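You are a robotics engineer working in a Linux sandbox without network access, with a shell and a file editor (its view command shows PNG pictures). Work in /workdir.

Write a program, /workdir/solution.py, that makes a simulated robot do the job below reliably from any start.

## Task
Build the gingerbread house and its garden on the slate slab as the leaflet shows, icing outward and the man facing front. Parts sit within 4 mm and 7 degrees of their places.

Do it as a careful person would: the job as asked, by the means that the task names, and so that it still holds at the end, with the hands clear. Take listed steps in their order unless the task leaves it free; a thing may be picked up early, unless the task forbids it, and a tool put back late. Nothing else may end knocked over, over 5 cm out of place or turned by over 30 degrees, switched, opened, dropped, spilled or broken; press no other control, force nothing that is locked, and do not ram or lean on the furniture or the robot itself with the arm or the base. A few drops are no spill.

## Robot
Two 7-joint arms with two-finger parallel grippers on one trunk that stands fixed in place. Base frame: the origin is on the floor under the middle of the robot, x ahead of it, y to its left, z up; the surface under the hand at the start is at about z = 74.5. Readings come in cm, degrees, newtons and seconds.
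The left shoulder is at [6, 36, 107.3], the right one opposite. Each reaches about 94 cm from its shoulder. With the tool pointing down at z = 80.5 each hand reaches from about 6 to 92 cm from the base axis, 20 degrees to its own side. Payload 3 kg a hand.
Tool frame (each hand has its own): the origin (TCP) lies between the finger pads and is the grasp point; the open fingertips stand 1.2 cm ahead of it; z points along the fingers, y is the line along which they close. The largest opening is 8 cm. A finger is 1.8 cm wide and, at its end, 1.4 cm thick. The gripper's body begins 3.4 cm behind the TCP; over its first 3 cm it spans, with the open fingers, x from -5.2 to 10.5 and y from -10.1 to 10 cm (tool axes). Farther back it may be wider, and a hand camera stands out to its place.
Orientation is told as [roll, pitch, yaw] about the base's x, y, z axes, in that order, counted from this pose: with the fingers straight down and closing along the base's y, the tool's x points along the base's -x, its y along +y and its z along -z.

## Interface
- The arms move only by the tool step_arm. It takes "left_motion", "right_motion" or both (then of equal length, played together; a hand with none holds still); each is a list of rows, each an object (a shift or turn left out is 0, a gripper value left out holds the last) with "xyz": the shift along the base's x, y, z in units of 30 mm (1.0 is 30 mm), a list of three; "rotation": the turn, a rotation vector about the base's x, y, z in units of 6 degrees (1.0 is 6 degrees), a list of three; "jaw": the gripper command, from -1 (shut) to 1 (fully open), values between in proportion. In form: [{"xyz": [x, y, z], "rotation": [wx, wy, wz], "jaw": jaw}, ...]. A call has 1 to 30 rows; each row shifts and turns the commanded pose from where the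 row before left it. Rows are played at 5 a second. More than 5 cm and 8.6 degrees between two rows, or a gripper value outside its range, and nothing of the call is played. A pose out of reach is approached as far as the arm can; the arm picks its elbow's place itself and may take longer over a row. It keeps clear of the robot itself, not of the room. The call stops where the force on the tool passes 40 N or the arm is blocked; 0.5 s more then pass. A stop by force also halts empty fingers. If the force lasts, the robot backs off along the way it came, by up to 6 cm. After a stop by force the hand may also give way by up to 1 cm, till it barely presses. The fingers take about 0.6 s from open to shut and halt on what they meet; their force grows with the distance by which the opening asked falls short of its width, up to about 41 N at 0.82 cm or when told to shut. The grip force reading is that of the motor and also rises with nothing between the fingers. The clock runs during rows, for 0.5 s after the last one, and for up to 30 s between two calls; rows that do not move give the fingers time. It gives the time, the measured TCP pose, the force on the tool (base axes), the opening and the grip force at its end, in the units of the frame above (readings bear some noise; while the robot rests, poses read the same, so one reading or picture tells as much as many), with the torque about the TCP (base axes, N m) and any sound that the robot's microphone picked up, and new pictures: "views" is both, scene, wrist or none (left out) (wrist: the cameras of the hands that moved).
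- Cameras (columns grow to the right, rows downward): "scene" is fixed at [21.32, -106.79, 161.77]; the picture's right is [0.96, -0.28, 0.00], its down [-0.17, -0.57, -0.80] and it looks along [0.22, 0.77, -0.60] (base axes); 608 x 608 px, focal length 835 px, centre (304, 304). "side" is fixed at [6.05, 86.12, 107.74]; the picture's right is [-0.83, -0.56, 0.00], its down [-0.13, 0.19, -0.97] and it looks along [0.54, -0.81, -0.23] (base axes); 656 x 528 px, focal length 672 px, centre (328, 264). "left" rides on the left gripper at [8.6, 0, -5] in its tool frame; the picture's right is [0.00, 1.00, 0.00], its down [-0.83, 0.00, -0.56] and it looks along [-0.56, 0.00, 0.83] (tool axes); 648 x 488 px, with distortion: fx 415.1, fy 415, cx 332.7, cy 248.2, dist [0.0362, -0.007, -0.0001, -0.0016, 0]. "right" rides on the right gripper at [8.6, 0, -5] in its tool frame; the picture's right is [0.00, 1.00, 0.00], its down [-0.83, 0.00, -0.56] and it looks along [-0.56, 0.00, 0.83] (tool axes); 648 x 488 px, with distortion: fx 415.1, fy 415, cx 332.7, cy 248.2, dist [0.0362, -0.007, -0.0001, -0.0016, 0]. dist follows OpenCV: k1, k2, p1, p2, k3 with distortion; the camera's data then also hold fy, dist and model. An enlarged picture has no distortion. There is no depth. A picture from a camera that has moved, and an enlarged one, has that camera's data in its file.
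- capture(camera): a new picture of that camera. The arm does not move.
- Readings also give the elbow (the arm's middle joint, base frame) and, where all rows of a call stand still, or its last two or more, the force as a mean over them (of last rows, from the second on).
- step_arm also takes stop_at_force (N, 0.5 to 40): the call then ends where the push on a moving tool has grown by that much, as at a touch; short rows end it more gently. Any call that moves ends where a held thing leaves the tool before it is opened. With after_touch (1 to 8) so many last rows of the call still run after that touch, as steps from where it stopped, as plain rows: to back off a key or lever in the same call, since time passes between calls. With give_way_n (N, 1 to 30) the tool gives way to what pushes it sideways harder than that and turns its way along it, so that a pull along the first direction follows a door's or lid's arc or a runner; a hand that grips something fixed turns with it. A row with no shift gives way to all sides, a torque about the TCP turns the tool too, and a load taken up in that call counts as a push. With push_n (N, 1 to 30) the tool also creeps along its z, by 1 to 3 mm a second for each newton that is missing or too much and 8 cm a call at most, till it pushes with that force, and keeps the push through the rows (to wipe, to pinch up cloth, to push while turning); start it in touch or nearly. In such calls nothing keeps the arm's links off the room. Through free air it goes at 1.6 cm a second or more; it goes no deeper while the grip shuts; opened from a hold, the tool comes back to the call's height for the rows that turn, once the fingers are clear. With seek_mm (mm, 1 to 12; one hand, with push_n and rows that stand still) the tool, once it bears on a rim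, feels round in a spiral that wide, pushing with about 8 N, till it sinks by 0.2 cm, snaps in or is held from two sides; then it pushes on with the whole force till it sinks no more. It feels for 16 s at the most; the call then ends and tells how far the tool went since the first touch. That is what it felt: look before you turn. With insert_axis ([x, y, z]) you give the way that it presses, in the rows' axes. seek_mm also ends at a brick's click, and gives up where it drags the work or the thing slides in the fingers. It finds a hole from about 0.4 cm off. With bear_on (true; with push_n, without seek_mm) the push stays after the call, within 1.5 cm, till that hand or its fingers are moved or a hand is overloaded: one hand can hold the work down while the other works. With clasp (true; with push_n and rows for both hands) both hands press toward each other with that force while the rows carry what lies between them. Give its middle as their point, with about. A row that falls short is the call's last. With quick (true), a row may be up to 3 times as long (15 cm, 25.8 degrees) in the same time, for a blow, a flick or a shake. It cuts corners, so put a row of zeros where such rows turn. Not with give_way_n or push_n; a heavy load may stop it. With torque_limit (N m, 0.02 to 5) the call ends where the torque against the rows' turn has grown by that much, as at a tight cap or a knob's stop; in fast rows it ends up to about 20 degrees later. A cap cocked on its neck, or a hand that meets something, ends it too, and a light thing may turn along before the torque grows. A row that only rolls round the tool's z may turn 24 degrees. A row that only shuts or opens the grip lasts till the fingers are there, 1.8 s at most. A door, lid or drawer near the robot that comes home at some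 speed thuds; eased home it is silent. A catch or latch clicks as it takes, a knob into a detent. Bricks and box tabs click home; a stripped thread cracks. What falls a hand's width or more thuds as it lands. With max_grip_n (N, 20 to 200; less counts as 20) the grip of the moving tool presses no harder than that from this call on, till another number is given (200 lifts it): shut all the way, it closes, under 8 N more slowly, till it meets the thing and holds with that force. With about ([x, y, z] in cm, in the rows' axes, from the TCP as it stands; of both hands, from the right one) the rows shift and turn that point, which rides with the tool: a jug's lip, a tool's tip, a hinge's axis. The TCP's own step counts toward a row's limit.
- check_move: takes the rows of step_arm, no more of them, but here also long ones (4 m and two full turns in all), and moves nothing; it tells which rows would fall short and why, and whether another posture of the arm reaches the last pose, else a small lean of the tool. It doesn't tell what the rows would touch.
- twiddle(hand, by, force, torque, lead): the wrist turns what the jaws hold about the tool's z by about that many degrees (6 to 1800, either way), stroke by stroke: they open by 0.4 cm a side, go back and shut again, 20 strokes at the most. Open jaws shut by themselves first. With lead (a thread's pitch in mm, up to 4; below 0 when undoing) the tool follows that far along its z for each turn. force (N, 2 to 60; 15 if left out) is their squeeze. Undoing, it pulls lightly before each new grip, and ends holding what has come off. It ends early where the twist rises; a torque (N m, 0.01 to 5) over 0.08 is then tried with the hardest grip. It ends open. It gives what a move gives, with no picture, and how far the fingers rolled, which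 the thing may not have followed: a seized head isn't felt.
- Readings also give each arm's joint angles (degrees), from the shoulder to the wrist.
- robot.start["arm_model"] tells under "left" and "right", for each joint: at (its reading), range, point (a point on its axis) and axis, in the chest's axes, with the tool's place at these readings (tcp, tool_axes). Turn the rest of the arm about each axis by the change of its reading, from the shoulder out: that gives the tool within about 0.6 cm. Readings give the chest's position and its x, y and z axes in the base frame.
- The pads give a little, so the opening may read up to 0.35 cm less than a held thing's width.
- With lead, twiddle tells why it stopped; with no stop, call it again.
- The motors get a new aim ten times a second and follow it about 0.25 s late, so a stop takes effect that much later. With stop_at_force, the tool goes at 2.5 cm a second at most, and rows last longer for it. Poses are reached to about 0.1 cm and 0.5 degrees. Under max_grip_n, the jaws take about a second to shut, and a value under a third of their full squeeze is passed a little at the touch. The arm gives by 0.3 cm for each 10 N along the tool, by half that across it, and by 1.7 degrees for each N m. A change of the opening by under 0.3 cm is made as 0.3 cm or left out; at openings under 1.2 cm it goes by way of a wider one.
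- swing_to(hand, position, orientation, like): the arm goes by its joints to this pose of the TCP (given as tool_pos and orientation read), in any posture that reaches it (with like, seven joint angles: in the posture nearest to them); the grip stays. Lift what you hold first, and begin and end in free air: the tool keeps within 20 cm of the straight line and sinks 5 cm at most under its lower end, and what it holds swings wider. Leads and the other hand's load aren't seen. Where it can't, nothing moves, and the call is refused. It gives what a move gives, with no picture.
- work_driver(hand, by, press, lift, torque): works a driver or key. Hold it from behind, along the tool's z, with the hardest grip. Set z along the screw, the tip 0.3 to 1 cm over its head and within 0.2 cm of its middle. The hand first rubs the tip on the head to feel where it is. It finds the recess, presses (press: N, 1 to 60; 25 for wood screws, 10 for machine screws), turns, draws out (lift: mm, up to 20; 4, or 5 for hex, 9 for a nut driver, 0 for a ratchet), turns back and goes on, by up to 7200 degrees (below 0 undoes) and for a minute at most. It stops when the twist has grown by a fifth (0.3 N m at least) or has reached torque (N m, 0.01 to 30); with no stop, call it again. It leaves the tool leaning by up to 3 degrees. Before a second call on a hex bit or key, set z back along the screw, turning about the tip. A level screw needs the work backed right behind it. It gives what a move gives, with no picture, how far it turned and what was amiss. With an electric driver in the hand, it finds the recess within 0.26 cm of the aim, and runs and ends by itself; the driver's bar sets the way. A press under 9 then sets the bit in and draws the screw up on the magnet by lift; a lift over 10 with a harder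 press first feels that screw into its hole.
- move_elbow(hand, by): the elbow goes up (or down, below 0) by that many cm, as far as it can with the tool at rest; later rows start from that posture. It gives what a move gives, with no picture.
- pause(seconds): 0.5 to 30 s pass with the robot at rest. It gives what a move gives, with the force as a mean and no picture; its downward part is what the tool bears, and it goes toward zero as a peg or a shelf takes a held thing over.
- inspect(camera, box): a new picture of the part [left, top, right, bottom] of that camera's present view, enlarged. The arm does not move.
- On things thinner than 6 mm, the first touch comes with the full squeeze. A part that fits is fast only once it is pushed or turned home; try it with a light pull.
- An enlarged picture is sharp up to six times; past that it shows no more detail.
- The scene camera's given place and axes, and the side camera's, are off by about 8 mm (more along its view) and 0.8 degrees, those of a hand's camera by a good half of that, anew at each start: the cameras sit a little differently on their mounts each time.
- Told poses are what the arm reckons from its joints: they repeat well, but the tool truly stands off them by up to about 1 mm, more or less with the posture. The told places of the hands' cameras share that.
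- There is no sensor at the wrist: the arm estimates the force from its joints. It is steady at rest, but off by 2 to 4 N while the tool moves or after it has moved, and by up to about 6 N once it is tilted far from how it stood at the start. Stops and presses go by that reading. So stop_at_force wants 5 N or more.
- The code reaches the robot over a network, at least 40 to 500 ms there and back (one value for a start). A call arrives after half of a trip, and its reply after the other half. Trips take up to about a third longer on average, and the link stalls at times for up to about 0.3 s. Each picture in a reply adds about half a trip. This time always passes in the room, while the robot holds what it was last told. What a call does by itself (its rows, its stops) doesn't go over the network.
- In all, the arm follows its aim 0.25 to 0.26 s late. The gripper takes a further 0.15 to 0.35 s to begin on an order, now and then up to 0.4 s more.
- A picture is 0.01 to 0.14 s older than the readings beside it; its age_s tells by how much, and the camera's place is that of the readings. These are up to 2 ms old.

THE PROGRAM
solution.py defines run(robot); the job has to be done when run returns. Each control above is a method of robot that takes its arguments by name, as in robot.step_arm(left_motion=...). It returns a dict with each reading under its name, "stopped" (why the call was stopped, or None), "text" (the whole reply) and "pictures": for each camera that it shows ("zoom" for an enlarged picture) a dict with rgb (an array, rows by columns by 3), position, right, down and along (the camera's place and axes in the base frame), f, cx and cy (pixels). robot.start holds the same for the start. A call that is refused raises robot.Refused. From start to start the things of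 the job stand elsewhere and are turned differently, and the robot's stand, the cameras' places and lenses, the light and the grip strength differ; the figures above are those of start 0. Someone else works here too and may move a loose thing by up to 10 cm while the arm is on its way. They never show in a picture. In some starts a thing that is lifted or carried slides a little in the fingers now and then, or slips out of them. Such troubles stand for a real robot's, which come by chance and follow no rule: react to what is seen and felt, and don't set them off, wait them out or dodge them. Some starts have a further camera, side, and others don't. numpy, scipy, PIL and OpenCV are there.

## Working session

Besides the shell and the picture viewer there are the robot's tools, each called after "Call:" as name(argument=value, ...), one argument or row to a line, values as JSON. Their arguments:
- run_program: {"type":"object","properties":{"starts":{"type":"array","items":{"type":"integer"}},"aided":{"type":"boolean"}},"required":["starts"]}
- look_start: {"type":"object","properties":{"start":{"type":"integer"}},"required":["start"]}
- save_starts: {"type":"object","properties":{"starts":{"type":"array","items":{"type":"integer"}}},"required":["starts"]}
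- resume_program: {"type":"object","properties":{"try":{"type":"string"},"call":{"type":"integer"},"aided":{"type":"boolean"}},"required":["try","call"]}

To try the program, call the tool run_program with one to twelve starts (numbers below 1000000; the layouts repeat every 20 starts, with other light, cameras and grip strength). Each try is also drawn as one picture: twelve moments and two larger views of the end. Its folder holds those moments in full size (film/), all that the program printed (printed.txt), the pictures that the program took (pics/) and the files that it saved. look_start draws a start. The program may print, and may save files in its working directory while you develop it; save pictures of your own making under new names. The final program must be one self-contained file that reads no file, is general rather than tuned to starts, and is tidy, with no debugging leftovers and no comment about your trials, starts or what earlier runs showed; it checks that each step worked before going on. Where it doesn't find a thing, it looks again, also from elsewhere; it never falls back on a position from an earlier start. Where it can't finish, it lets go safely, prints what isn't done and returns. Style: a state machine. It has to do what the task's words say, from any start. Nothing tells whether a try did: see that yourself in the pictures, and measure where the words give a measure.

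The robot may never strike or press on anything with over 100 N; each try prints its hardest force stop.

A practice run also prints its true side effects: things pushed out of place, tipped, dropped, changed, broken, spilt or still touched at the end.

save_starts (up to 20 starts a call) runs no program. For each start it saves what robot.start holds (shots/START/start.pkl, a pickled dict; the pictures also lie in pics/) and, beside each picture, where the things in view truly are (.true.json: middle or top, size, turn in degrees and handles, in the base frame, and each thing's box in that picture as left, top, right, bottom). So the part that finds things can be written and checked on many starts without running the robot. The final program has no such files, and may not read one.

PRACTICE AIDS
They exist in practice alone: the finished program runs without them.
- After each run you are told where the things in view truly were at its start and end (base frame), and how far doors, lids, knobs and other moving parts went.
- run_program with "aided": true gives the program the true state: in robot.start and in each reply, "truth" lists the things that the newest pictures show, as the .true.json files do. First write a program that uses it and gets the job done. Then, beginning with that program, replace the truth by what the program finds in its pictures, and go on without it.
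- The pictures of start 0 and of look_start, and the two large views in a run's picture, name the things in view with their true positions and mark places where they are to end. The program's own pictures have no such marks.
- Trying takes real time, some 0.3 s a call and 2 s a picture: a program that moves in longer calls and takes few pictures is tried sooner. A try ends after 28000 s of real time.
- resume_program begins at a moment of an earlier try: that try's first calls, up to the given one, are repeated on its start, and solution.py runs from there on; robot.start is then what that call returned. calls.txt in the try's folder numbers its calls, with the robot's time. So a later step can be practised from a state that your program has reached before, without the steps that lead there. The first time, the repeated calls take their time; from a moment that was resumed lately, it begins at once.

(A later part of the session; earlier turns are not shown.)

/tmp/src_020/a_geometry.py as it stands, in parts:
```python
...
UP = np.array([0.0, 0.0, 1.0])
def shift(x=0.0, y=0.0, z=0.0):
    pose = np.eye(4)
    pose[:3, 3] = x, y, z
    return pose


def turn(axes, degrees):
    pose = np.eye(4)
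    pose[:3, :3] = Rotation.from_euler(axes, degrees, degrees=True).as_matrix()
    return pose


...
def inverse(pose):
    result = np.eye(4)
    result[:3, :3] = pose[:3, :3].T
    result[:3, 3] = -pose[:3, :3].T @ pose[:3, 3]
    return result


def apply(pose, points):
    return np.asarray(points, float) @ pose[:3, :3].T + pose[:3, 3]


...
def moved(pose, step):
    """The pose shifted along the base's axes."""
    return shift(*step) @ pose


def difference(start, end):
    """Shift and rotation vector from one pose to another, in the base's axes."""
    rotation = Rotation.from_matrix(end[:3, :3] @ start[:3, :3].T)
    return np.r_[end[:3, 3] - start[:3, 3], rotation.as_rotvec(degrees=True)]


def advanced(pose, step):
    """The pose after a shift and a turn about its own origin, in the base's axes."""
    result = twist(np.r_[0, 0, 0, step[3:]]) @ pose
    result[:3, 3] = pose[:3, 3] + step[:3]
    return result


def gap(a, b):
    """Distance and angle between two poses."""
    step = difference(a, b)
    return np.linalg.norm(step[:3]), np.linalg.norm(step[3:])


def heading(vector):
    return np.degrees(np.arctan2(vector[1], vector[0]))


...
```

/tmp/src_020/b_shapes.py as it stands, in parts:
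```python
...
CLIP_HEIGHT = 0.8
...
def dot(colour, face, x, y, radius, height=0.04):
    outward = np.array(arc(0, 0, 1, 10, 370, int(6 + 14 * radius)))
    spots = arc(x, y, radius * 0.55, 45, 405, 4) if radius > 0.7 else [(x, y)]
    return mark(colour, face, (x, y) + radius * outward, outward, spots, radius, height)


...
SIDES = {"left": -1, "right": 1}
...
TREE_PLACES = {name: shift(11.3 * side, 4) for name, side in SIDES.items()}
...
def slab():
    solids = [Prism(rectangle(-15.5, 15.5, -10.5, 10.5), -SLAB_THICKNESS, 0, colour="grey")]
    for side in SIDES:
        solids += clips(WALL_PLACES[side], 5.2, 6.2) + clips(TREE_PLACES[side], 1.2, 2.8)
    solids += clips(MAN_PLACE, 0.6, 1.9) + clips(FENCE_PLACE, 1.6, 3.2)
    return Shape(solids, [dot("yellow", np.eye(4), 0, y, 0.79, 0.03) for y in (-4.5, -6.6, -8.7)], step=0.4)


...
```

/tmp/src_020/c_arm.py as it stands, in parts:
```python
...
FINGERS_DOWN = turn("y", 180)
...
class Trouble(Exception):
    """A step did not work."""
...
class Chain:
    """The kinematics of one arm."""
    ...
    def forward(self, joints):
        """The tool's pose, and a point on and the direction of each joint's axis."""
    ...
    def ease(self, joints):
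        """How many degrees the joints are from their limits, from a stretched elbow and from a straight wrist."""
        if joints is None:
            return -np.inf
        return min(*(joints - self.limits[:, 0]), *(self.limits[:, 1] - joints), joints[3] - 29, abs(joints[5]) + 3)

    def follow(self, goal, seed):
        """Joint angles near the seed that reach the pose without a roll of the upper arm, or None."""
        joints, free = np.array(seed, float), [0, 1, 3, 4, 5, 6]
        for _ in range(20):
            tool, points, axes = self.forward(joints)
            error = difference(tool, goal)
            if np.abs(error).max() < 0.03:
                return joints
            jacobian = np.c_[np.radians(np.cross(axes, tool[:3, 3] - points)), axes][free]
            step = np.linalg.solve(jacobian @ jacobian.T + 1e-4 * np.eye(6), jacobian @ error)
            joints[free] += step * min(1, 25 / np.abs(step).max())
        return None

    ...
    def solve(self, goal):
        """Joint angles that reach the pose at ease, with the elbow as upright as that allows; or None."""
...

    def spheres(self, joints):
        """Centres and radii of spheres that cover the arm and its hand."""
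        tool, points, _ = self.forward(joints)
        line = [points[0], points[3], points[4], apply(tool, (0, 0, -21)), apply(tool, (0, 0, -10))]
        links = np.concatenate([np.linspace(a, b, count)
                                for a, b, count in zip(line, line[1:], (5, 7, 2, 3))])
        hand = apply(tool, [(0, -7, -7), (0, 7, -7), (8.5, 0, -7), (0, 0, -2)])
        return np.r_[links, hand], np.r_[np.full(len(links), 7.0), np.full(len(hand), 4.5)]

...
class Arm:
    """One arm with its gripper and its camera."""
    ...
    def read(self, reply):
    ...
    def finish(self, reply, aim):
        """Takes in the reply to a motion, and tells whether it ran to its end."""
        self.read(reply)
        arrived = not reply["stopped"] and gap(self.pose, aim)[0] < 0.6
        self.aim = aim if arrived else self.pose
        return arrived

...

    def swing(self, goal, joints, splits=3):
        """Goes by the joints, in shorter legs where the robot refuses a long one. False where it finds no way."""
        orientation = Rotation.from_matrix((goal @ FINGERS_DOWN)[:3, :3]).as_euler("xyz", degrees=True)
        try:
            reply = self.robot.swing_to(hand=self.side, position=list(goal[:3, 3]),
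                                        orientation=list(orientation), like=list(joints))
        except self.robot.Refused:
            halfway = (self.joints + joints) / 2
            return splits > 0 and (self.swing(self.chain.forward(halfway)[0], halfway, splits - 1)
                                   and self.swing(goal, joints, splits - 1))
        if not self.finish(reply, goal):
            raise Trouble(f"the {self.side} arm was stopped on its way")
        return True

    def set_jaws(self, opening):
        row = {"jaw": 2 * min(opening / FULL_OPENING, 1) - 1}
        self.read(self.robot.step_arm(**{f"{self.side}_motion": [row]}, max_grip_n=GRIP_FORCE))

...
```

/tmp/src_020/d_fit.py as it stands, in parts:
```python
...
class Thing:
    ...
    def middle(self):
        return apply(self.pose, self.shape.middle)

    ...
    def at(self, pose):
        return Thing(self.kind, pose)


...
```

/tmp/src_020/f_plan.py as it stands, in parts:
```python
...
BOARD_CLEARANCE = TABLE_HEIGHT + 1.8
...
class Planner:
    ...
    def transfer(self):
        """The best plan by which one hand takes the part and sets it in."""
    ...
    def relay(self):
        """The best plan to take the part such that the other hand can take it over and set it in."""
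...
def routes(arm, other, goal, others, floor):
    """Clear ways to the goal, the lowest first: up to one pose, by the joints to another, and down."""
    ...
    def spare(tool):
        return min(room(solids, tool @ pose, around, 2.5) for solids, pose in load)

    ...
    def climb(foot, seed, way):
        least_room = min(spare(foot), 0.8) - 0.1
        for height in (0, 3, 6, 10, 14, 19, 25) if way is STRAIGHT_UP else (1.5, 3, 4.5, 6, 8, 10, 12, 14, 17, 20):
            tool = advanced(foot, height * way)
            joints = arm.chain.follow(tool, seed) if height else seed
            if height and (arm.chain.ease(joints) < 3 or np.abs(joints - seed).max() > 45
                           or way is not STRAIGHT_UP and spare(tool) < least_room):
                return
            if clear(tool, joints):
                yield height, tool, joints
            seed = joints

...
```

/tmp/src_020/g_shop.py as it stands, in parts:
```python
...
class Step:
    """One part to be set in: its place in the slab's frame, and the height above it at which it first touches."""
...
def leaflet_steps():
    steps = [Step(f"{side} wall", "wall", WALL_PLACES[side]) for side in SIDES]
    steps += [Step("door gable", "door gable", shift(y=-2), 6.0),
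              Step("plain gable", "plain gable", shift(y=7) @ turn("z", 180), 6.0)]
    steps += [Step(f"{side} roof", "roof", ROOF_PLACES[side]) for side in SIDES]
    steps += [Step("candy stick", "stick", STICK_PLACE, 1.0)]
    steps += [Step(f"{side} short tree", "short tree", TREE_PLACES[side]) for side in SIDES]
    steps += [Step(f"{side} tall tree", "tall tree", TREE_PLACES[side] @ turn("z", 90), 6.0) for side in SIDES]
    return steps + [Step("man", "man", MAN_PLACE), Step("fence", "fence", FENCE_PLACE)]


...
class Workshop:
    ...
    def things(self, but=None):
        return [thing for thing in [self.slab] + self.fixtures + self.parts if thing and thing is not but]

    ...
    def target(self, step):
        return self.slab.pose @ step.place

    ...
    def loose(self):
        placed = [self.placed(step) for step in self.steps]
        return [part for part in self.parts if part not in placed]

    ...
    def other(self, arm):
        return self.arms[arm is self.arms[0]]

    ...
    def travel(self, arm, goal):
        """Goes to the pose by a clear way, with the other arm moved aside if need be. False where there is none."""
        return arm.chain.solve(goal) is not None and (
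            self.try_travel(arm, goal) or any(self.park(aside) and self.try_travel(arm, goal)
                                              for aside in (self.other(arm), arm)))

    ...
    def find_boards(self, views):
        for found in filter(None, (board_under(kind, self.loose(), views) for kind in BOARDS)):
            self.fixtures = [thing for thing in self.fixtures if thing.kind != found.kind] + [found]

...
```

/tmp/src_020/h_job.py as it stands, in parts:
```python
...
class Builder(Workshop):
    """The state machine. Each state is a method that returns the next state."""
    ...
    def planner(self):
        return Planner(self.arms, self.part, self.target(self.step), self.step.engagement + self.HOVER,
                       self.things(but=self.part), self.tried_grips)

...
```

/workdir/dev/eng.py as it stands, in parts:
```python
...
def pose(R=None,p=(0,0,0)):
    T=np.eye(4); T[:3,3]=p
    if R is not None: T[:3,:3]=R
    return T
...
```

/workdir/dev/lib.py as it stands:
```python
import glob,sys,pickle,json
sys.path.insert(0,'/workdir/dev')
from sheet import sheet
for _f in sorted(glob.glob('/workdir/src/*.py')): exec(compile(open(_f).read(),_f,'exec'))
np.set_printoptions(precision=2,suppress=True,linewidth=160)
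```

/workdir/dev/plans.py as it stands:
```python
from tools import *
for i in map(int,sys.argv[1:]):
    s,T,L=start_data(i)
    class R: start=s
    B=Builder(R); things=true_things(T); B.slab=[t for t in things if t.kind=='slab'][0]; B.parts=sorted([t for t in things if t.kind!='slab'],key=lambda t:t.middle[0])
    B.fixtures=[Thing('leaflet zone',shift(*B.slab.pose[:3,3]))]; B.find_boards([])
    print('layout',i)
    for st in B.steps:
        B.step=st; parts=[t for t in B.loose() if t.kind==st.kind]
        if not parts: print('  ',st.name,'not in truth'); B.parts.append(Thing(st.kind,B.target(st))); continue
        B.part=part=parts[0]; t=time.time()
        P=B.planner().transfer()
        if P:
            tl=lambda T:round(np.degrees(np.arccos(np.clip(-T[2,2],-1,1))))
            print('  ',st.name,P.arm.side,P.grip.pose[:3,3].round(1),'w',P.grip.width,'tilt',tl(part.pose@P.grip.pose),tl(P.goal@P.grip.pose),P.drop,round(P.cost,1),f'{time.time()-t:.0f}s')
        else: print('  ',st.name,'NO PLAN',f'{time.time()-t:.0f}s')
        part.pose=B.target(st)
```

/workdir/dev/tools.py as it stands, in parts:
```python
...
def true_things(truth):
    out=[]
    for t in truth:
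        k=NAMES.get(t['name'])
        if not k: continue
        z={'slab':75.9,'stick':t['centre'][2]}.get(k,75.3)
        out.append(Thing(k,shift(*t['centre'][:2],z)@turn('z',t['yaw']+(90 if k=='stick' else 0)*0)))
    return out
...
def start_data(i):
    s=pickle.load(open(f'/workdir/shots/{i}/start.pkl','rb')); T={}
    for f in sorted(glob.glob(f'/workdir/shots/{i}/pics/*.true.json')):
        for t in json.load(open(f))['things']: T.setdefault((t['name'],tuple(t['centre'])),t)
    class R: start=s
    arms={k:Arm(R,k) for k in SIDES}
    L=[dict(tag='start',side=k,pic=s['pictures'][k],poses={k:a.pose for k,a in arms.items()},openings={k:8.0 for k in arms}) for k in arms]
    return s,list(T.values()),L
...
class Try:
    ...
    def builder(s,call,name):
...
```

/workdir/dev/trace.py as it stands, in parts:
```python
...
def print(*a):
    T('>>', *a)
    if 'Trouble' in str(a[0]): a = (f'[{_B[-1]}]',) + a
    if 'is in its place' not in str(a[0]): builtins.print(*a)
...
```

```bash
cd /workdir; export PYTHONPATH=dev:/tmp:$PYTHONPATH; cat dev/ed.py; cat > /tmp/e1.py <<'EOF'
import re
def sub(f,a,b):
    p='/workdir/src/'+f; s=open(p).read(); assert s.count(a)==1,(f,a,s.count(a)); open(p,'w').write(s.replace(a,b))
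sub('c_arm.py','joints[3] - 29, abs(joints[5]) + 3)','joints[3] - 36, abs(joints[5]) + 3)')
sub('c_arm.py','''        joints, free = np.array(seed, float), [0, 1, 3, 4, 5, 6]
''','''        joints, free = np.array(seed, float), [0, 1, 3, 4, 5, 6]
        joints[3] = max(joints[3], 45)
''')
sub('c_arm.py','''    def spheres(self, joints):''','''    def bend(self, first, last):
        """How far the hand, on its way by the joints from one posture to another, strays from the straight way."""
        poses = [self.forward(joints)[0] for joints in np.linspace(first, last, 5)]
        steps = np.linspace(np.zeros(6), difference(poses[0], poses[-1]), 5)
        return max(np.dot(gap(pose, advanced(poses[0], step)), (1, 0.2)) for pose, step in zip(poses, steps))

    def spheres(self, joints):''')
s=open('/workdir/src/c_arm.py').read()
a=s.index('    def swing(self'); b=s.index('    def set_jaws')
s=s[:a]+'''    def swing(self, goal, joints, splits=4):
        """Goes by the joints, in legs too short to stray from that way. False where the robot finds no way."""
        orientation = Rotation.from_matrix((goal @ FINGERS_DOWN)[:3, :3]).as_euler("xyz", degrees=True)
        if not splits or self.chain.bend(self.joints, joints) < (1.2 if self.held else 2.0):
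            with suppress(self.robot.Refused):
                reply = self.robot.swing_to(hand=self.side, position=list(goal[:3, 3]),
                                            orientation=list(orientation), like=list(joints))
                if not self.finish(reply, goal):
                    raise Trouble(f"the {self.side} arm was stopped on its way")
                return True
        halfway = (self.joints + joints) / 2
        return splits > 0 and (self.swing(self.chain.forward(halfway)[0], halfway, splits - 1)
                               and self.swing(goal, joints, splits - 1))

'''+s[b:]
open('/workdir/src/c_arm.py','w').write(s)
sub('f_plan.py','''        least_room = min(spare(foot), 0.8) - 0.1
''','''        least_room, least_ease = min(spare(foot), 0.8) - 0.1, min(arm.chain.ease(seed), 3)
''')
sub('f_plan.py','arm.chain.ease(joints) < 3 or','arm.chain.ease(joints) < least_ease or')
sub('g_shop.py','for aside in (self.other(arm), arm)))','for aside in (self.other(arm), arm, self.other(arm))))')
EOF
python3 /tmp/e1.py; cat > /tmp/r2.py <<'EOF'
from tools import *
R=Try('020_start35')
for call,name in ((397,'choose'),(403,'search')):
  B=R.builder(call,name)
  a,o=B.arms
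  for x,y in ((36, 55),):
    goal=shift(x,y,110)@FINGERS_DOWN
    t=time.time(); w=next(routes(a,o,goal,B.things(),BOARD_CLEARANCE),None); print(w and (difference(a.aim,w[0]),a.chain.follow(w[0],a.joints)),time.time()-t)
EOF
python3 /tmp/r2.py; (python3 dev/plans.py 15 12 18 1 > /tmp/p1.txt &  python3 dev/plans.py 0 2 8 11 > /tmp/p2.txt; wait); grep -E "layout|NO|tall|short" /tmp/p1.txt /tmp/p2.txt
```

```text
def sub(path, old, new):
    s = open(path).read(); assert s.count(old) == 1, (path, old, s.count(old)); open(path, 'w').write(s.replace(old, new))
def between(path, a, b, new):
    s = open(path).read(); assert s.count(a) == 1, (path, a, s.count(a)); i = s.index(a); j = s.index(b, i); open(path, 'w').write(s[:i] + new + s[j:])
(array([ 0.06, -0.06,  1.5 ,  0.24, -1.21, -0.  ]), array([ 53.35,  74.63,   0.5 ,  27.11, -15.4 ,  86.68, -36.33])) 0.2018909454345703
(array([ 0.06, -0.06,  1.5 ,  0.24, -1.21, -0.  ]), array([ 53.46,  74.7 ,   0.1 ,  26.97, -15.02,  86.72, -36.42])) 0.19357967376708984
/tmp/p1.txt:layout 15
/tmp/p1.txt:   left short tree left [-0.9  0.   3.8] w 0.7 tilt 15 15 0.05 2.6 4s
/tmp/p1.txt:   right short tree right [0.9 0.  5.6] w 0.7 tilt 15 15 0.05 3.7 7s
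/tmp/p1.txt:   left tall tree left [-0.  -0.   4.9] w 3.6 tilt 0 0 0.05 3.2 8s
/tmp/p1.txt:   right tall tree left [ 0.1 -0.2  5.6] w 3.6 tilt 17 17 0.05 7.1 30s
/tmp/p1.txt:layout 12
/tmp/p1.txt:   left short tree left [-0.8  0.   3.8] w 0.7 tilt 0 0 0.05 2.5 2s
/tmp/p1.txt:   right short tree right [1.  0.  3.2] w 0.7 tilt 45 45 0.05 4.5 13s
/tmp/p1.txt:   left tall tree left [-0.  -0.   4.9] w 3.6 tilt 0 0 0.05 3.3 6s
/tmp/p1.txt:   right tall tree left [ 0.1 -0.2  5.6] w 3.6 tilt 17 17 0.05 7.3 17s
/tmp/p1.txt:layout 18
/tmp/p1.txt:   left short tree left [1.7 0.  3.2] w 0.7 tilt 30 30 0.05 3.3 16s
/tmp/p1.txt:   right short tree right [0.9 0.  5.6] w 0.7 tilt 15 15 0.05 3.7 7s
/tmp/p1.txt:   left tall tree left [-0.  -0.   4.9] w 3.6 tilt 0 0 0.05 3.1 6s
/tmp/p1.txt:   right tall tree NO PLAN 25s
/tmp/p1.txt:layout 1
/tmp/p1.txt:   left short tree left [-0.7  0.   5. ] w 0.7 tilt 15 15 0.05 2.8 7s
/tmp/p1.txt:   right short tree right [0.9 0.  5.6] w 0.7 tilt 15 15 0.05 3.7 7s
/tmp/p1.txt:   left tall tree left [-0.  -0.   4.9] w 3.6 tilt 0 0 0.05 3.2 6s
/tmp/p1.txt:   right tall tree right [ 0.  -0.2  4.8] w 3.6 tilt 45 45 0.05 6.7 23s
/tmp/p2.txt:layout 0
/tmp/p2.txt:   left short tree left [-0.9  0.   3.8] w 0.7 tilt 30 30 0.05 3.1 11s
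/tmp/p2.txt:   right short tree left [0.9 0.  5.6] w 0.7 tilt 15 15 0.05 3.2 4s
/tmp/p2.txt:   left tall tree left [-0.  -0.   4.9] w 3.6 tilt 0 0 0.05 3.2 6s
/tmp/p2.txt:   right tall tree left [0.  0.2 5.2] w 3.6 tilt 15 15 0.05 3.8 10s
/tmp/p2.txt:layout 2
/tmp/p2.txt:   left short tree left [1.  0.  3.2] w 0.7 tilt 45 45 0.05 3.7 20s
/tmp/p2.txt:   right short tree left [0.9 0.  5.6] w 0.7 tilt 15 15 0.05 3.6 7s
/tmp/p2.txt:   left tall tree left [-0.  -0.   4.9] w 3.6 tilt 0 0 0.05 3.1 6s
/tmp/p2.txt:   right tall tree left [0.  0.2 5.2] w 3.6 tilt 15 15 0.05 3.7 8s
/tmp/p2.txt:layout 8
/tmp/p2.txt:   left short tree left [-0.9  0.   3.8] w 0.7 tilt 30 30 0.05 3.1 12s
/tmp/p2.txt:   right short tree left [-0.9  0.   5.6] w 0.7 tilt 15 15 0.05 3.4 6s
/tmp/p2.txt:   left tall tree left [-0.  -0.   4.9] w 3.6 tilt 0 0 0.05 3.2 5s
/tmp/p2.txt:   right tall tree left [0.  0.2 5.2] w 3.6 tilt 15 15 0.05 3.8 8s
/tmp/p2.txt:layout 11
/tmp/p2.txt:   left short tree left [-0.9  0.   3.8] w 0.7 tilt 15 15 0.05 2.6 3s
/tmp/p2.txt:   right short tree left [-0.9  0.   5.6] w 0.7 tilt 15 15 0.05 3.9 7s
/tmp/p2.txt:   left tall tree left [-0.  -0.   4.9] w 3.6 tilt 0 0 0.05 3.2 5s
/tmp/p2.txt:   right tall tree left [0.  0.2 5.2] w 3.6 tilt 15 15 0.05 4.0 8s
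```

```bash
cd /workdir; export PYTHONPATH=dev:/tmp:$PYTHONPATH; grep -n "joints\[3\]" src/*.py; cat > /tmp/tt.py <<'EOF'
from tools import *
for i in map(int,sys.argv[2:]):
    s,T,L=start_data(i)
    class R: start=s
    B=Builder(R); things=true_things(T); B.slab=[t for t in things if t.kind=='slab'][0]; B.parts=sorted([t for t in things if t.kind!='slab'],key=lambda t:t.middle[0])
    B.fixtures=[Thing('leaflet zone',shift(*B.slab.pose[:3,3]))]; B.find_boards([])
    for st in B.steps:
        B.step=st; parts=[t for t in B.loose() if t.kind==st.kind]
        if not parts: B.parts.append(Thing(st.kind,B.target(st))); continue
        B.part=part=parts[0]; t=time.time()
        if st.name=='right tall tree':
            P=getattr(B.planner(),sys.argv[1])()
            if P:
                tl=lambda T:round(np.degrees(np.arccos(np.clip(-T[2,2],-1,1))))
                q=P.goal is not None and [P.arm.chain.solve(x)[3].round() for x in (part.pose@P.grip.pose,part.pose@P.grip.pose@shift(z=-4.5),P.goal@P.grip.pose@shift(z=-4.5),moved(P.goal@P.grip.pose,7.8*UP))]
                print(i,st.name,P.arm.side,P.grip.pose[:3,3].round(1),'w',P.grip.width,'tilt',tl(part.pose@P.grip.pose),q,P.drop,round(P.cost,1),f'{time.time()-t:.0f}s',flush=True)
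            else: print(i,st.name,'NO PLAN',f'{time.time()-t:.0f}s',flush=True)
        part.pose=B.target(st)
EOF
sed -i 's/joints\[3\] - 36/joints[3] - 32/' src/c_arm.py
(python3 /tmp/tt.py transfer 0 1 2 3 4 5 6 7 8 9 > /tmp/p1.txt &  python3 /tmp/tt.py transfer 10 11 12 13 14 15 16 17 18 19 > /tmp/p2.txt; wait); cat /tmp/p1.txt /tmp/p2.txt; python3 /tmp/tt.py relay 18
```

```text
src/c_arm.py:56:        return min(*(joints - self.limits[:, 0]), *(self.limits[:, 1] - joints), joints[3] - 36, abs(joints[5]) + 3)
src/c_arm.py:61:        joints[3] = max(joints[3], 45)
0 right tall tree left [0.  0.2 5.2] w 3.6 tilt 15 [np.float64(106.0), np.float64(103.0), np.float64(89.0), np.float64(92.0)] 0.05 3.8 11s
1 right tall tree right [ 0.  -0.2  4.8] w 3.6 tilt 45 [np.float64(50.0), np.float64(65.0), np.float64(124.0), np.float64(126.0)] 0.05 6.2 26s
2 right tall tree left [0.  0.2 5.2] w 3.6 tilt 15 [np.float64(115.0), np.float64(113.0), np.float64(54.0), np.float64(59.0)] 0.05 3.7 11s
3 right tall tree left [0.  0.2 5.2] w 3.6 tilt 15 [np.float64(118.0), np.float64(116.0), np.float64(94.0), np.float64(97.0)] 0.05 3.7 9s
4 right tall tree left [0.  0.2 5.2] w 3.6 tilt 15 [np.float64(118.0), np.float64(116.0), np.float64(103.0), np.float64(105.0)] 0.05 3.7 15s
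5 right tall tree left [0.  0.2 5.2] w 3.6 tilt 15 [np.float64(121.0), np.float64(119.0), np.float64(74.0), np.float64(77.0)] 0.05 3.7 11s
6 right tall tree left [0.  0.2 5.2] w 3.6 tilt 15 [np.float64(112.0), np.float64(109.0), np.float64(88.0), np.float64(90.0)] 0.05 3.7 10s
7 right tall tree left [0.  0.2 5.2] w 3.6 tilt 15 [np.float64(130.0), np.float64(128.0), np.float64(92.0), np.float64(94.0)] 0.05 3.6 11s
8 right tall tree left [0.  0.2 5.2] w 3.6 tilt 15 [np.float64(105.0), np.float64(102.0), np.float64(56.0), np.float64(60.0)] 0.05 3.8 11s
9 right tall tree left [0.  0.2 5.2] w 3.6 tilt 15 [np.float64(105.0), np.float64(102.0), np.float64(94.0), np.float64(95.0)] 0.05 3.8 13s
10 right tall tree left [0.  0.2 5.2] w 3.6 tilt 15 [np.float64(115.0), np.float64(112.0), np.float64(82.0), np.float64(85.0)] 0.05 3.7 11s
11 right tall tree left [0.  0.2 5.2] w 3.6 tilt 15 [np.float64(95.0), np.float64(92.0), np.float64(53.0), np.float64(58.0)] 0.05 3.8 10s
12 right tall tree left [0.1 0.2 5.2] w 3.6 tilt 17 [np.float64(73.0), np.float64(69.0), np.float64(39.0), np.float64(45.0)] 0.05 6.5 21s
13 right tall tree left [0.  0.2 5.2] w 3.6 tilt 15 [np.float64(103.0), np.float64(101.0), np.float64(52.0), np.float64(57.0)] 0.05 3.8 10s
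14 right tall tree left [0.  0.2 5.2] w 3.6 tilt 15 [np.float64(132.0), np.float64(130.0), np.float64(96.0), np.float64(99.0)] 0.05 3.6 14s
15 right tall tree left [0.1 0.2 5.2] w 3.6 tilt 17 [np.float64(94.0), np.float64(91.0), np.float64(39.0), np.float64(46.0)] 0.05 6.3 26s
16 right tall tree right [-0.  -0.   4.9] w 3.6 tilt 0 [np.float64(54.0), np.float64(56.0), np.float64(152.0), np.float64(152.0)] 0.05 3.6 12s
17 right tall tree left [0.  0.2 5.2] w 3.6 tilt 15 [np.float64(120.0), np.float64(118.0), np.float64(68.0), np.float64(72.0)] 0.05 3.7 14s
18 right tall tree left [ 0.1 -0.2  5.6] w 3.6 tilt 17 [np.float64(113.0), np.float64(110.0), np.float64(40.0), np.float64(47.0)] 0.05 7.0 35s
19 right tall tree left [0.  0.2 5.2] w 3.6 tilt 15 [np.float64(106.0), np.float64(104.0), np.float64(57.0), np.float64(62.0)] 0.05 3.8 9s
18 right tall tree NO PLAN 44s
```

```bash
cd /workdir; cat dev/lay.py; export PYTHONPATH=dev:/tmp:$PYTHONPATH; python3 - <<'EOF'
from tools import *
for i in range(20):
    s,T,L=start_data(i); th=true_things(T); slab=[t for t in th if t.kind=='slab'][0]
    tt=[t for t in th if t.kind=='tall tree']
    print(i,np.round(slab.pose[:2,3],1),round(heading(slab.pose[:3,0])),'tall',[(np.round(t.pose[:2,3],0),round(heading(t.pose[:3,0]))) for t in tt],'in slab',[apply(inverse(slab.pose),t.pose[:3,3])[:2].round(0) for t in tt][-1], np.round(s['chest position'],1), np.round(s['chest axes'][0],3))
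EOF
```

```text
# ======== dev only: lay some parts down, drag them, then do the job
def _chain(b, state, until):
    while state.__name__ not in until: state = state()
    return state
def _lay(b, kind, x, y, yaw):
    b.step = next(s for s in b.steps if s.kind == kind); b.in_the_way = True
    b.part = part = next(p for p in b.parts if p.kind == kind and p.pose[2, 2] > .9)
    _chain(b, b.locate, ['carry']); arm = b.holder
    for extra in (0, 180, 45, -45, 90, -90):
        pose = b.slab.pose @ shift(x, y, 0) @ turn('z', yaw + extra) @ turn('x', 45) @ shift(*-part.shape.middle)
        pose = moved(pose, (TABLE_HEIGHT + 4 - lowest(part.shape.solids, pose)) * UP)
        if b.travel(arm, pose @ inverse(arm.in_hand)): break
    arm.set_down(); b.parts.remove(part); b.search()
    for _ in range(2):
        b.part = next((p for p in b.parts if p.kind == kind and p.pose[2, 2] < .9), None)
        if not b.part: T('LAID PART NOT FOUND'); return
        b.locate(); before = b.part.at(b.part.pose)
        b.plan = dragging(b.part, b.arms, b.slab, b.things(but=b.part))
        if not b.plan: T('NO DRAG'); return
        goal = before.at(b.plan.goal); b.drag()()
        after = next((p for p in b.parts if p.kind == kind and p.pose[2, 2] < .9), None)
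        builtins.print('DRAG', kind, 'planned', (goal.middle - before.middle), difference(before.pose, goal.pose)[5].round(), 'got', after and (after.middle - before.middle), after and difference(before.pose, after.pose)[3:])
_survey = Builder.survey
def _scenario(b):
    _survey(b); rng = np.random.default_rng(int(abs(b.slab.pose[1, 3]) * 100))
    kinds = [['tall tree', 'man'], ['short tree', 'fence'], ['wall', 'door gable'], ['plain gable', 'tall tree']][rng.integers(4)]
    for kind, x in zip(kinds, (-8, 8)):
        try: _lay(b, kind, x, 16.5, rng.uniform(-40, 40))
        except Trouble as e:
            builtins.print('scenario trouble', e)
            if isinstance(e, Slipped): b.parts.remove(e.part)
            b.recover()()
    b.in_the_way = False; b.tried_grips.clear()
    return b.choose
Builder.survey = _scenario
0 [49.8  3.9] -84 tall [(array([56., 45.]), -86), (array([64., 45.]), -86)] in slab [-40.  18.] [  0.   -0.  107.3] [1. 0. 0.]
1 [ 56.6 -12.1] -99 tall [(array([58., 27.]), -90), (array([66., 27.]), -90)] in slab [-40.   3.] [  0.    0.  107.3] [1. 0. 0.]
2 [52.1 -7.5] -95 tall [(array([53., 35.]), -86), (array([61., 35.]), -86)] in slab [-43.   5.] [  0.    0.  107.3] [1. 0. 0.]
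3 [41.3 -2.1] -90 tall [(array([51., 38.]), -93), (array([59., 38.]), -93)] in slab [-40.  18.] [  0.   -0.  107.3] [1. 0. 0.]
4 [49.4  8.3] -93 tall [(array([50., 48.]), -92), (array([58., 47.]), -92)] in slab [-39.   7.] [  0.    0.  107.3] [1. 0. 0.]
5 [46.1 -5.7] -88 tall [(array([50., 35.]), -89), (array([58., 35.]), -89)] in slab [-40.  13.] [ -0.    0.  107.3] [1. 0. 0.]
6 [52.5  4.7] -90 tall [(array([54., 43.]), -87), (array([62., 43.]), -87)] in slab [-39.   9.] [ -0.    0.  107.3] [1. 0. 0.]
7 [38.5 -4.8] -89 tall [(array([46., 32.]), -91), (array([54., 32.]), -91)] in slab [-37.  16.] [ -0.    0.  107.3] [1. 0. 0.]
8 [52.9 -5.1] -88 tall [(array([57., 33.]), -92), (array([65., 32.]), -92)] in slab [-37.  13.] [ -0.    0.  107.3] [1. 0. 0.]
9 [51.   3.4] -99 tall [(array([56., 44.]), -90), (array([64., 44.]), -90)] in slab [-42.   7.] [ -0.   -0.  107.3] [1. 0. 0.]
10 [50.4 -1.8] -99 tall [(array([53., 38.]), -86), (array([61., 39.]), -86)] in slab [-42.   4.] [  0.   -0.  107.3] [1. 0. 0.]
11 [56.6 -1.2] -83 tall [(array([60., 39.]), -87), (array([68., 39.]), -87)] in slab [-39.  17.] [ -0.   -0.  107.3] [1. 0. 0.]
12 [56.8 -7. ] -88 tall [(array([67., 32.]), -89), (array([75., 32.]), -89)] in slab [-38.  19.] [  0.    0.  107.3] [1. 0. 0.]
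13 [57.2 -2.3] -90 tall [(array([58., 39.]), -79), (array([65., 40.]), -79)] in slab [-43.   8.] [  0.   -0.  107.3] [1. 0. 0.]
14 [38.4 -2.9] -87 tall [(array([45., 36.]), -85), (array([53., 37.]), -85)] in slab [-39.  16.] [  0.    0.  107.3] [1. 0. 0.]
15 [ 53.4 -10.6] -92 tall [(array([60., 27.]), -88), (array([68., 27.]), -88)] in slab [-38.  13.] [  0.   -0.  107.3] [1. 0. 0.]
16 [ 41.4 -11.6] -85 tall [(array([43., 28.]), -89), (array([51., 28.]), -89)] in slab [-39.  13.] [  0.    0.  107.3] [1. 0. 0.]
17 [46.5 -6.4] -82 tall [(array([50., 32.]), -89), (array([58., 32.]), -89)] in slab [-36.  17.] [ -0.    0.  107.3] [1. 0. 0.]
18 [54.4 -6.9] -76 tall [(array([54., 33.]), -86), (array([62., 34.]), -86)] in slab [-38.  17.] [ -0.   -0.  107.3] [1. 0. 0.]
19 [48.9 -7.6] -85 tall [(array([56., 32.]), -88), (array([64., 32.]), -88)] in slab [-39.  19.] [  0.    0.  107.3] [1. 0. 0.]
```

```bash
cd /workdir; export PYTHONPATH=dev:/tmp:$PYTHONPATH; cat > dev/corner.py <<'EOF'
# corner.py ORDER only layout,x,y,yaw ... : plans for a layout shifted to another place
from tools import *
def shifted(i,x,y,yaw):
    s,T,L=start_data(i)
    class R: start=s
    B=Builder(R); things=true_things(T); B.slab=[t for t in things if t.kind=='slab'][0]
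    d=shift(x-B.slab.pose[0,3],y-B.slab.pose[1,3])
    B.parts=sorted([t.at(d@t.pose) for t in things if t.kind!='slab'],key=lambda t:t.middle[0]); B.slab=B.slab.at(shift(x,y,75.9)@turn('z',yaw))
    B.fixtures=[Thing('leaflet',shift(x+27,y,74.5))]; B.find_boards([])
    return B
if __name__=='__main__':
  for a in sys.argv[3:]:
    B=shifted(*[int(v) for v in a.split(',')]); out=[]
    if sys.argv[1]=='R': B.steps[7:11]=[B.steps[k] for k in (8,7,10,9)]
    for st in B.steps:
        B.step=st; parts=[t for t in B.loose() if t.kind==st.kind]
        if not parts: B.parts.append(Thing(st.kind,B.target(st))); continue
        B.part=part=parts[0]
        if sys.argv[2]=='all' or any(k in st.name for k in sys.argv[2].split(',')):
            P=B.planner().transfer()
            out.append(f'{st.name}: '+(f'{P.arm.side[0]} {P.cost:.1f}' if P else 'NO PLAN, relay '+str(bool(B.planner().relay()))))
        part.pose=B.target(st)
    print(a,sys.argv[1],'; '.join(out),flush=True)
EOF
L="12,57,-12,-76 12,57,-12,-99 12,53,-12,-80 18,57,-12,-76 18,57,-8,-76 13,57,-12,-80 13,57,-9,-88 2,54,-12,-78"
(timeout 560 python3 dev/corner.py L "right tall" $L > /tmp/p1.txt &  timeout 560 python3 dev/corner.py R "right tall" $L > /tmp/p2.txt; wait); cat /tmp/p1.txt /tmp/p2.txt
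```

```text
12,57,-12,-76 L right tall tree: NO PLAN, relay False
12,57,-12,-99 L right tall tree: NO PLAN, relay False
12,53,-12,-80 L right tall tree: NO PLAN, relay False
18,57,-12,-76 L right tall tree: r 6.1
18,57,-8,-76 L right tall tree: NO PLAN, relay False
13,57,-12,-80 L right tall tree: r 7.5
13,57,-9,-88 L right tall tree: NO PLAN, relay False
2,54,-12,-78 L right tall tree: r 6.4
12,57,-12,-76 R right tall tree: r 6.5
12,57,-12,-99 R right tall tree: r 6.5
12,53,-12,-80 R right tall tree: r 4.6
18,57,-12,-76 R right tall tree: r 3.7
18,57,-8,-76 R right tall tree: r 4.8
13,57,-12,-80 R right tall tree: r 4.1
13,57,-9,-88 R right tall tree: r 4.5
2,54,-12,-78 R right tall tree: r 3.8
```

```bash
cd /workdir; export PYTHONPATH=dev:/tmp:$PYTHONPATH; python3 - <<'EOF'
from ed import *
sub('src/g_shop.py','''    steps += [Step(f"{side} short tree", "short tree", TREE_PLACES[side]) for side in SIDES]
    steps += [Step(f"{side} tall tree", "tall tree", TREE_PLACES[side] @ turn("z", 90), 6.0) for side in SIDES]
''','''    for kind, yaw, engagement in (("short tree", 0, CLIP_HEIGHT), ("tall tree", 90, 6.0)):
        # The far side comes first, so that it gets the nearer of two like parts.
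        steps += [Step(f"{side} {kind}", kind, TREE_PLACES[side] @ turn("z", yaw), engagement)
                  for side in ("right", "left")]
''')
EOF
nohup python3 dev/corner.py L all 12,58,-13,-76 12,58,-13,-100 12,58,9,-76 12,58,9,-100 9,58,-7,-76 9,58,-3,-76 12,58,-3,-76 12,58,-5,-80 > /tmp/p1.txt 2>&1 &
nohup python3 dev/corner.py L all 4,37,-13,-76 4,37,-13,-100 4,37,9,-76 4,37,9,-100 2,58,-7,-76 2,58,-4,-76 13,58,9,-100 3,58,-6,-76 > /tmp/p2.txt 2>&1 &
grep -n -E "Trouble|agree 0\.[0-3]" runs/020_start36/trace.txt | cut -c1-170 | head -70
```

```text
5:   fit#2 slab v[2] agree 0.35 seen 821 [-0.23 -0.1   0.23 -0.46 -0.3   0.37]
7:   fit#4 slab v[4] agree 0.33 seen 603 [-0.07  0.02  0.23 -0.25 -0.08  0.43]
9:   fit#6 slab v[6] agree 0.31 seen 832 [0.24 0.33 0.21 0.24 0.16 0.46]
15:   fit#12 slab v[2] agree 0.35 seen 821 [-0.17 -0.12 -0.02 -0.07  0.03 -0.28]
17:   fit#14 slab v[4] agree 0.33 seen 611 [ 0.02 -0.01  0.05 -0.4   0.36 -0.16]
19:   fit#16 slab v[6] agree 0.31 seen 832 [ 0.22 -0.02 -0.02 -0.33  0.2  -0.1 ]
25:>> Trouble: the pictures of the slab don't agree
31:   fit#24 slab v[14] agree 0.36 seen 822 [-0.28 -0.16 -0.03 -0.04  0.07 -0.23]
33:   fit#26 slab v[16] agree 0.38 seen 617 [-0.02 -0.01  0.02 -0.45  0.55 -0.14]
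35:   fit#28 slab v[18] agree 0.38 seen 837 [ 0.14 -0.1  -0.05 -0.3   0.1  -0.06]
41:   fit#34 slab v[14] agree 0.36 seen 822 [-0.11 -0.14 -0.01 -0.09 -0.25 -0.08]
43:   fit#36 slab v[16] agree 0.38 seen 616 [-0.01  0.03  0.05 -0.14  0.38 -0.02]
45:   fit#38 slab v[18] agree 0.38 seen 837 [ 0.06  0.01 -0.02  0.01  0.29  0.02]
57:   fit#46 slab v[29, 30] agree 0.38 seen 152 [-0.19 -0.05  0.12  0.02 -0.04 -0.02]
59:   fit#48 wall v[30] agree 0.35 seen 136 [ 0.15  0.01 -0.28 -0.15  0.5  -0.68]
88:   fit#62 wall v[43] agree 0.32 seen 136 [ 0.06  0.08 -0.16  0.4   0.52 -0.38]
117:   fit#76 door gable v[56] agree 0.38 seen 183 [-0.    0.15 -0.06  0.16 -0.28 -0.02]
144:   fit#88 slab v[68, 69] agree 0.36 seen 214 [-0.01  0.08 -0.03 -0.07  0.02 -0.11]
146:   fit#90 plain gable v[69] agree 0.35 seen 145 [ 0.    0.03 -0.09 -0.13  0.01 -0.15]
191:   fit#110 slab v[88] agree 0.38 seen 139 [-0.   -0.08 -0.01  0.01 -0.05 -0.07]
313:   fit#167 slab v[146, 147] agree 0.00 seen 0 [0. 0. 0. 0. 0. 0.]
330:   fit#174 slab v[154, 155] agree 0.38 seen 647 [-0.01 -0.05  0.03 -0.32  0.1  -0.06]
359:>> Trouble: the left arm was stopped on its way
361:>> Trouble: the tall tree slipped out of the fingers
365:   fit#188 slab v[167] agree 0.35 seen 48 [ 0.   -0.05  0.01 -0.01 -0.    0.01]
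367:   fit#190 slab v[169] agree 0.00 seen 6 [-0.04 -0.03 -0.01 -0.    0.    0.01]
369:   fit#192 stick v[166, 167, 168, 169] agree 0.00 seen 0 [0. 0. 0. 0. 0. 0.]
371:   fit#194 tall tree v[166, 167, 168, 169] agree 0.38 seen 379 [ 0.    0.   -0.01 -0.61  0.37 -0.13]
372:   fit#195 man v[166, 167, 168, 169] agree 0.00 seen 0 [0. 0. 0. 0. 0. 0.]
373:   fit#196 man v[166, 167, 168, 169] agree 0.00 seen 0 [0. 0. 0. 0. 0. 0.]
374:   fit#197 short tree v[166, 167, 168, 169] agree 0.00 seen 0 [0. 0. 0. 0. 0. 0.]
375:   fit#198 short tree v[166, 167, 168, 169] agree 0.33 seen 27 [-0.19  0.08 -0.07  0.08 -1.13  0.18]
376:   fit#199 fence v[166, 167, 168, 169] agree 0.00 seen 0 [0. 0. 0. 0. 0. 0.]
396:>> Trouble: the left arm was stopped on its way
398:>> Trouble: the tall tree slipped out of the fingers
401:   fit#206 slab v[176] agree 0.39 seen 117 [ 0.   -0.2  -0.01  0.01  0.03 -0.07]
404:   fit#209 slab v[179] agree 0.00 seen 12 [-0.06 -0.04 -0.02 -0.    0.    0.02]
406:   fit#211 stick v[176, 177, 178, 179] agree 0.00 seen 0 [0. 0. 0. 0. 0. 0.]
408:   fit#213 man v[176, 177, 178, 179] agree 0.00 seen 0 [0. 0. 0. 0. 0. 0.]
409:   fit#214 man v[176, 177, 178, 179] agree 0.00 seen 0 [0. 0. 0. 0. 0. 0.]
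410:   fit#215 short tree v[176, 177, 178, 179] agree 0.00 seen 0 [0. 0. 0. 0. 0. 0.]
411:   fit#216 fence v[176, 177, 178, 179] agree 0.00 seen 0 [0. 0. 0. 0. 0. 0.]
415:   fit#218 slab v[180, 181] agree 0.00 seen 0 [0. 0. 0. 0. 0. 0.]
448:   fit#229 tall tree v[189, 191] agree 0.35 seen 291 tool [ 0.46 -0.05  0.3   4.39 -2.56 -2.47]
451:   fit#232 tall tree v[192, 194] agree 0.37 seen 290 tool [ 0.5   0.08  0.27  5.84 -2.61  0.42]
456:   fit#235 tall tree v[195, 197] agree 0.38 seen 292 tool [ 0.05 -0.03  0.08  0.5   0.07 -0.66]
461:   fit#238 tall tree v[198, 200] agree 0.32 seen 179 tool [ 0.04 -0.09 -0.03  0.77 -0.26 -0.49]
466:   fit#241 tall tree v[201, 203] agree 0.36 seen 253 [ 0.14  0.04  0.06 -0.16 -0.67  0.25]
467:>> Trouble: the right tall tree is not seen in its place
478:   fit#250 man v[204, 205, 206, 207] agree 0.36 seen 246 [ 0.27  0.03 -0.33  0.59 -0.1   0.79]
548:   fit#287 man v[234, 235, 236, 237] agree 0.31 seen 289 [-0.03  0.03  0.04  0.18  0.38 -0.09]
```

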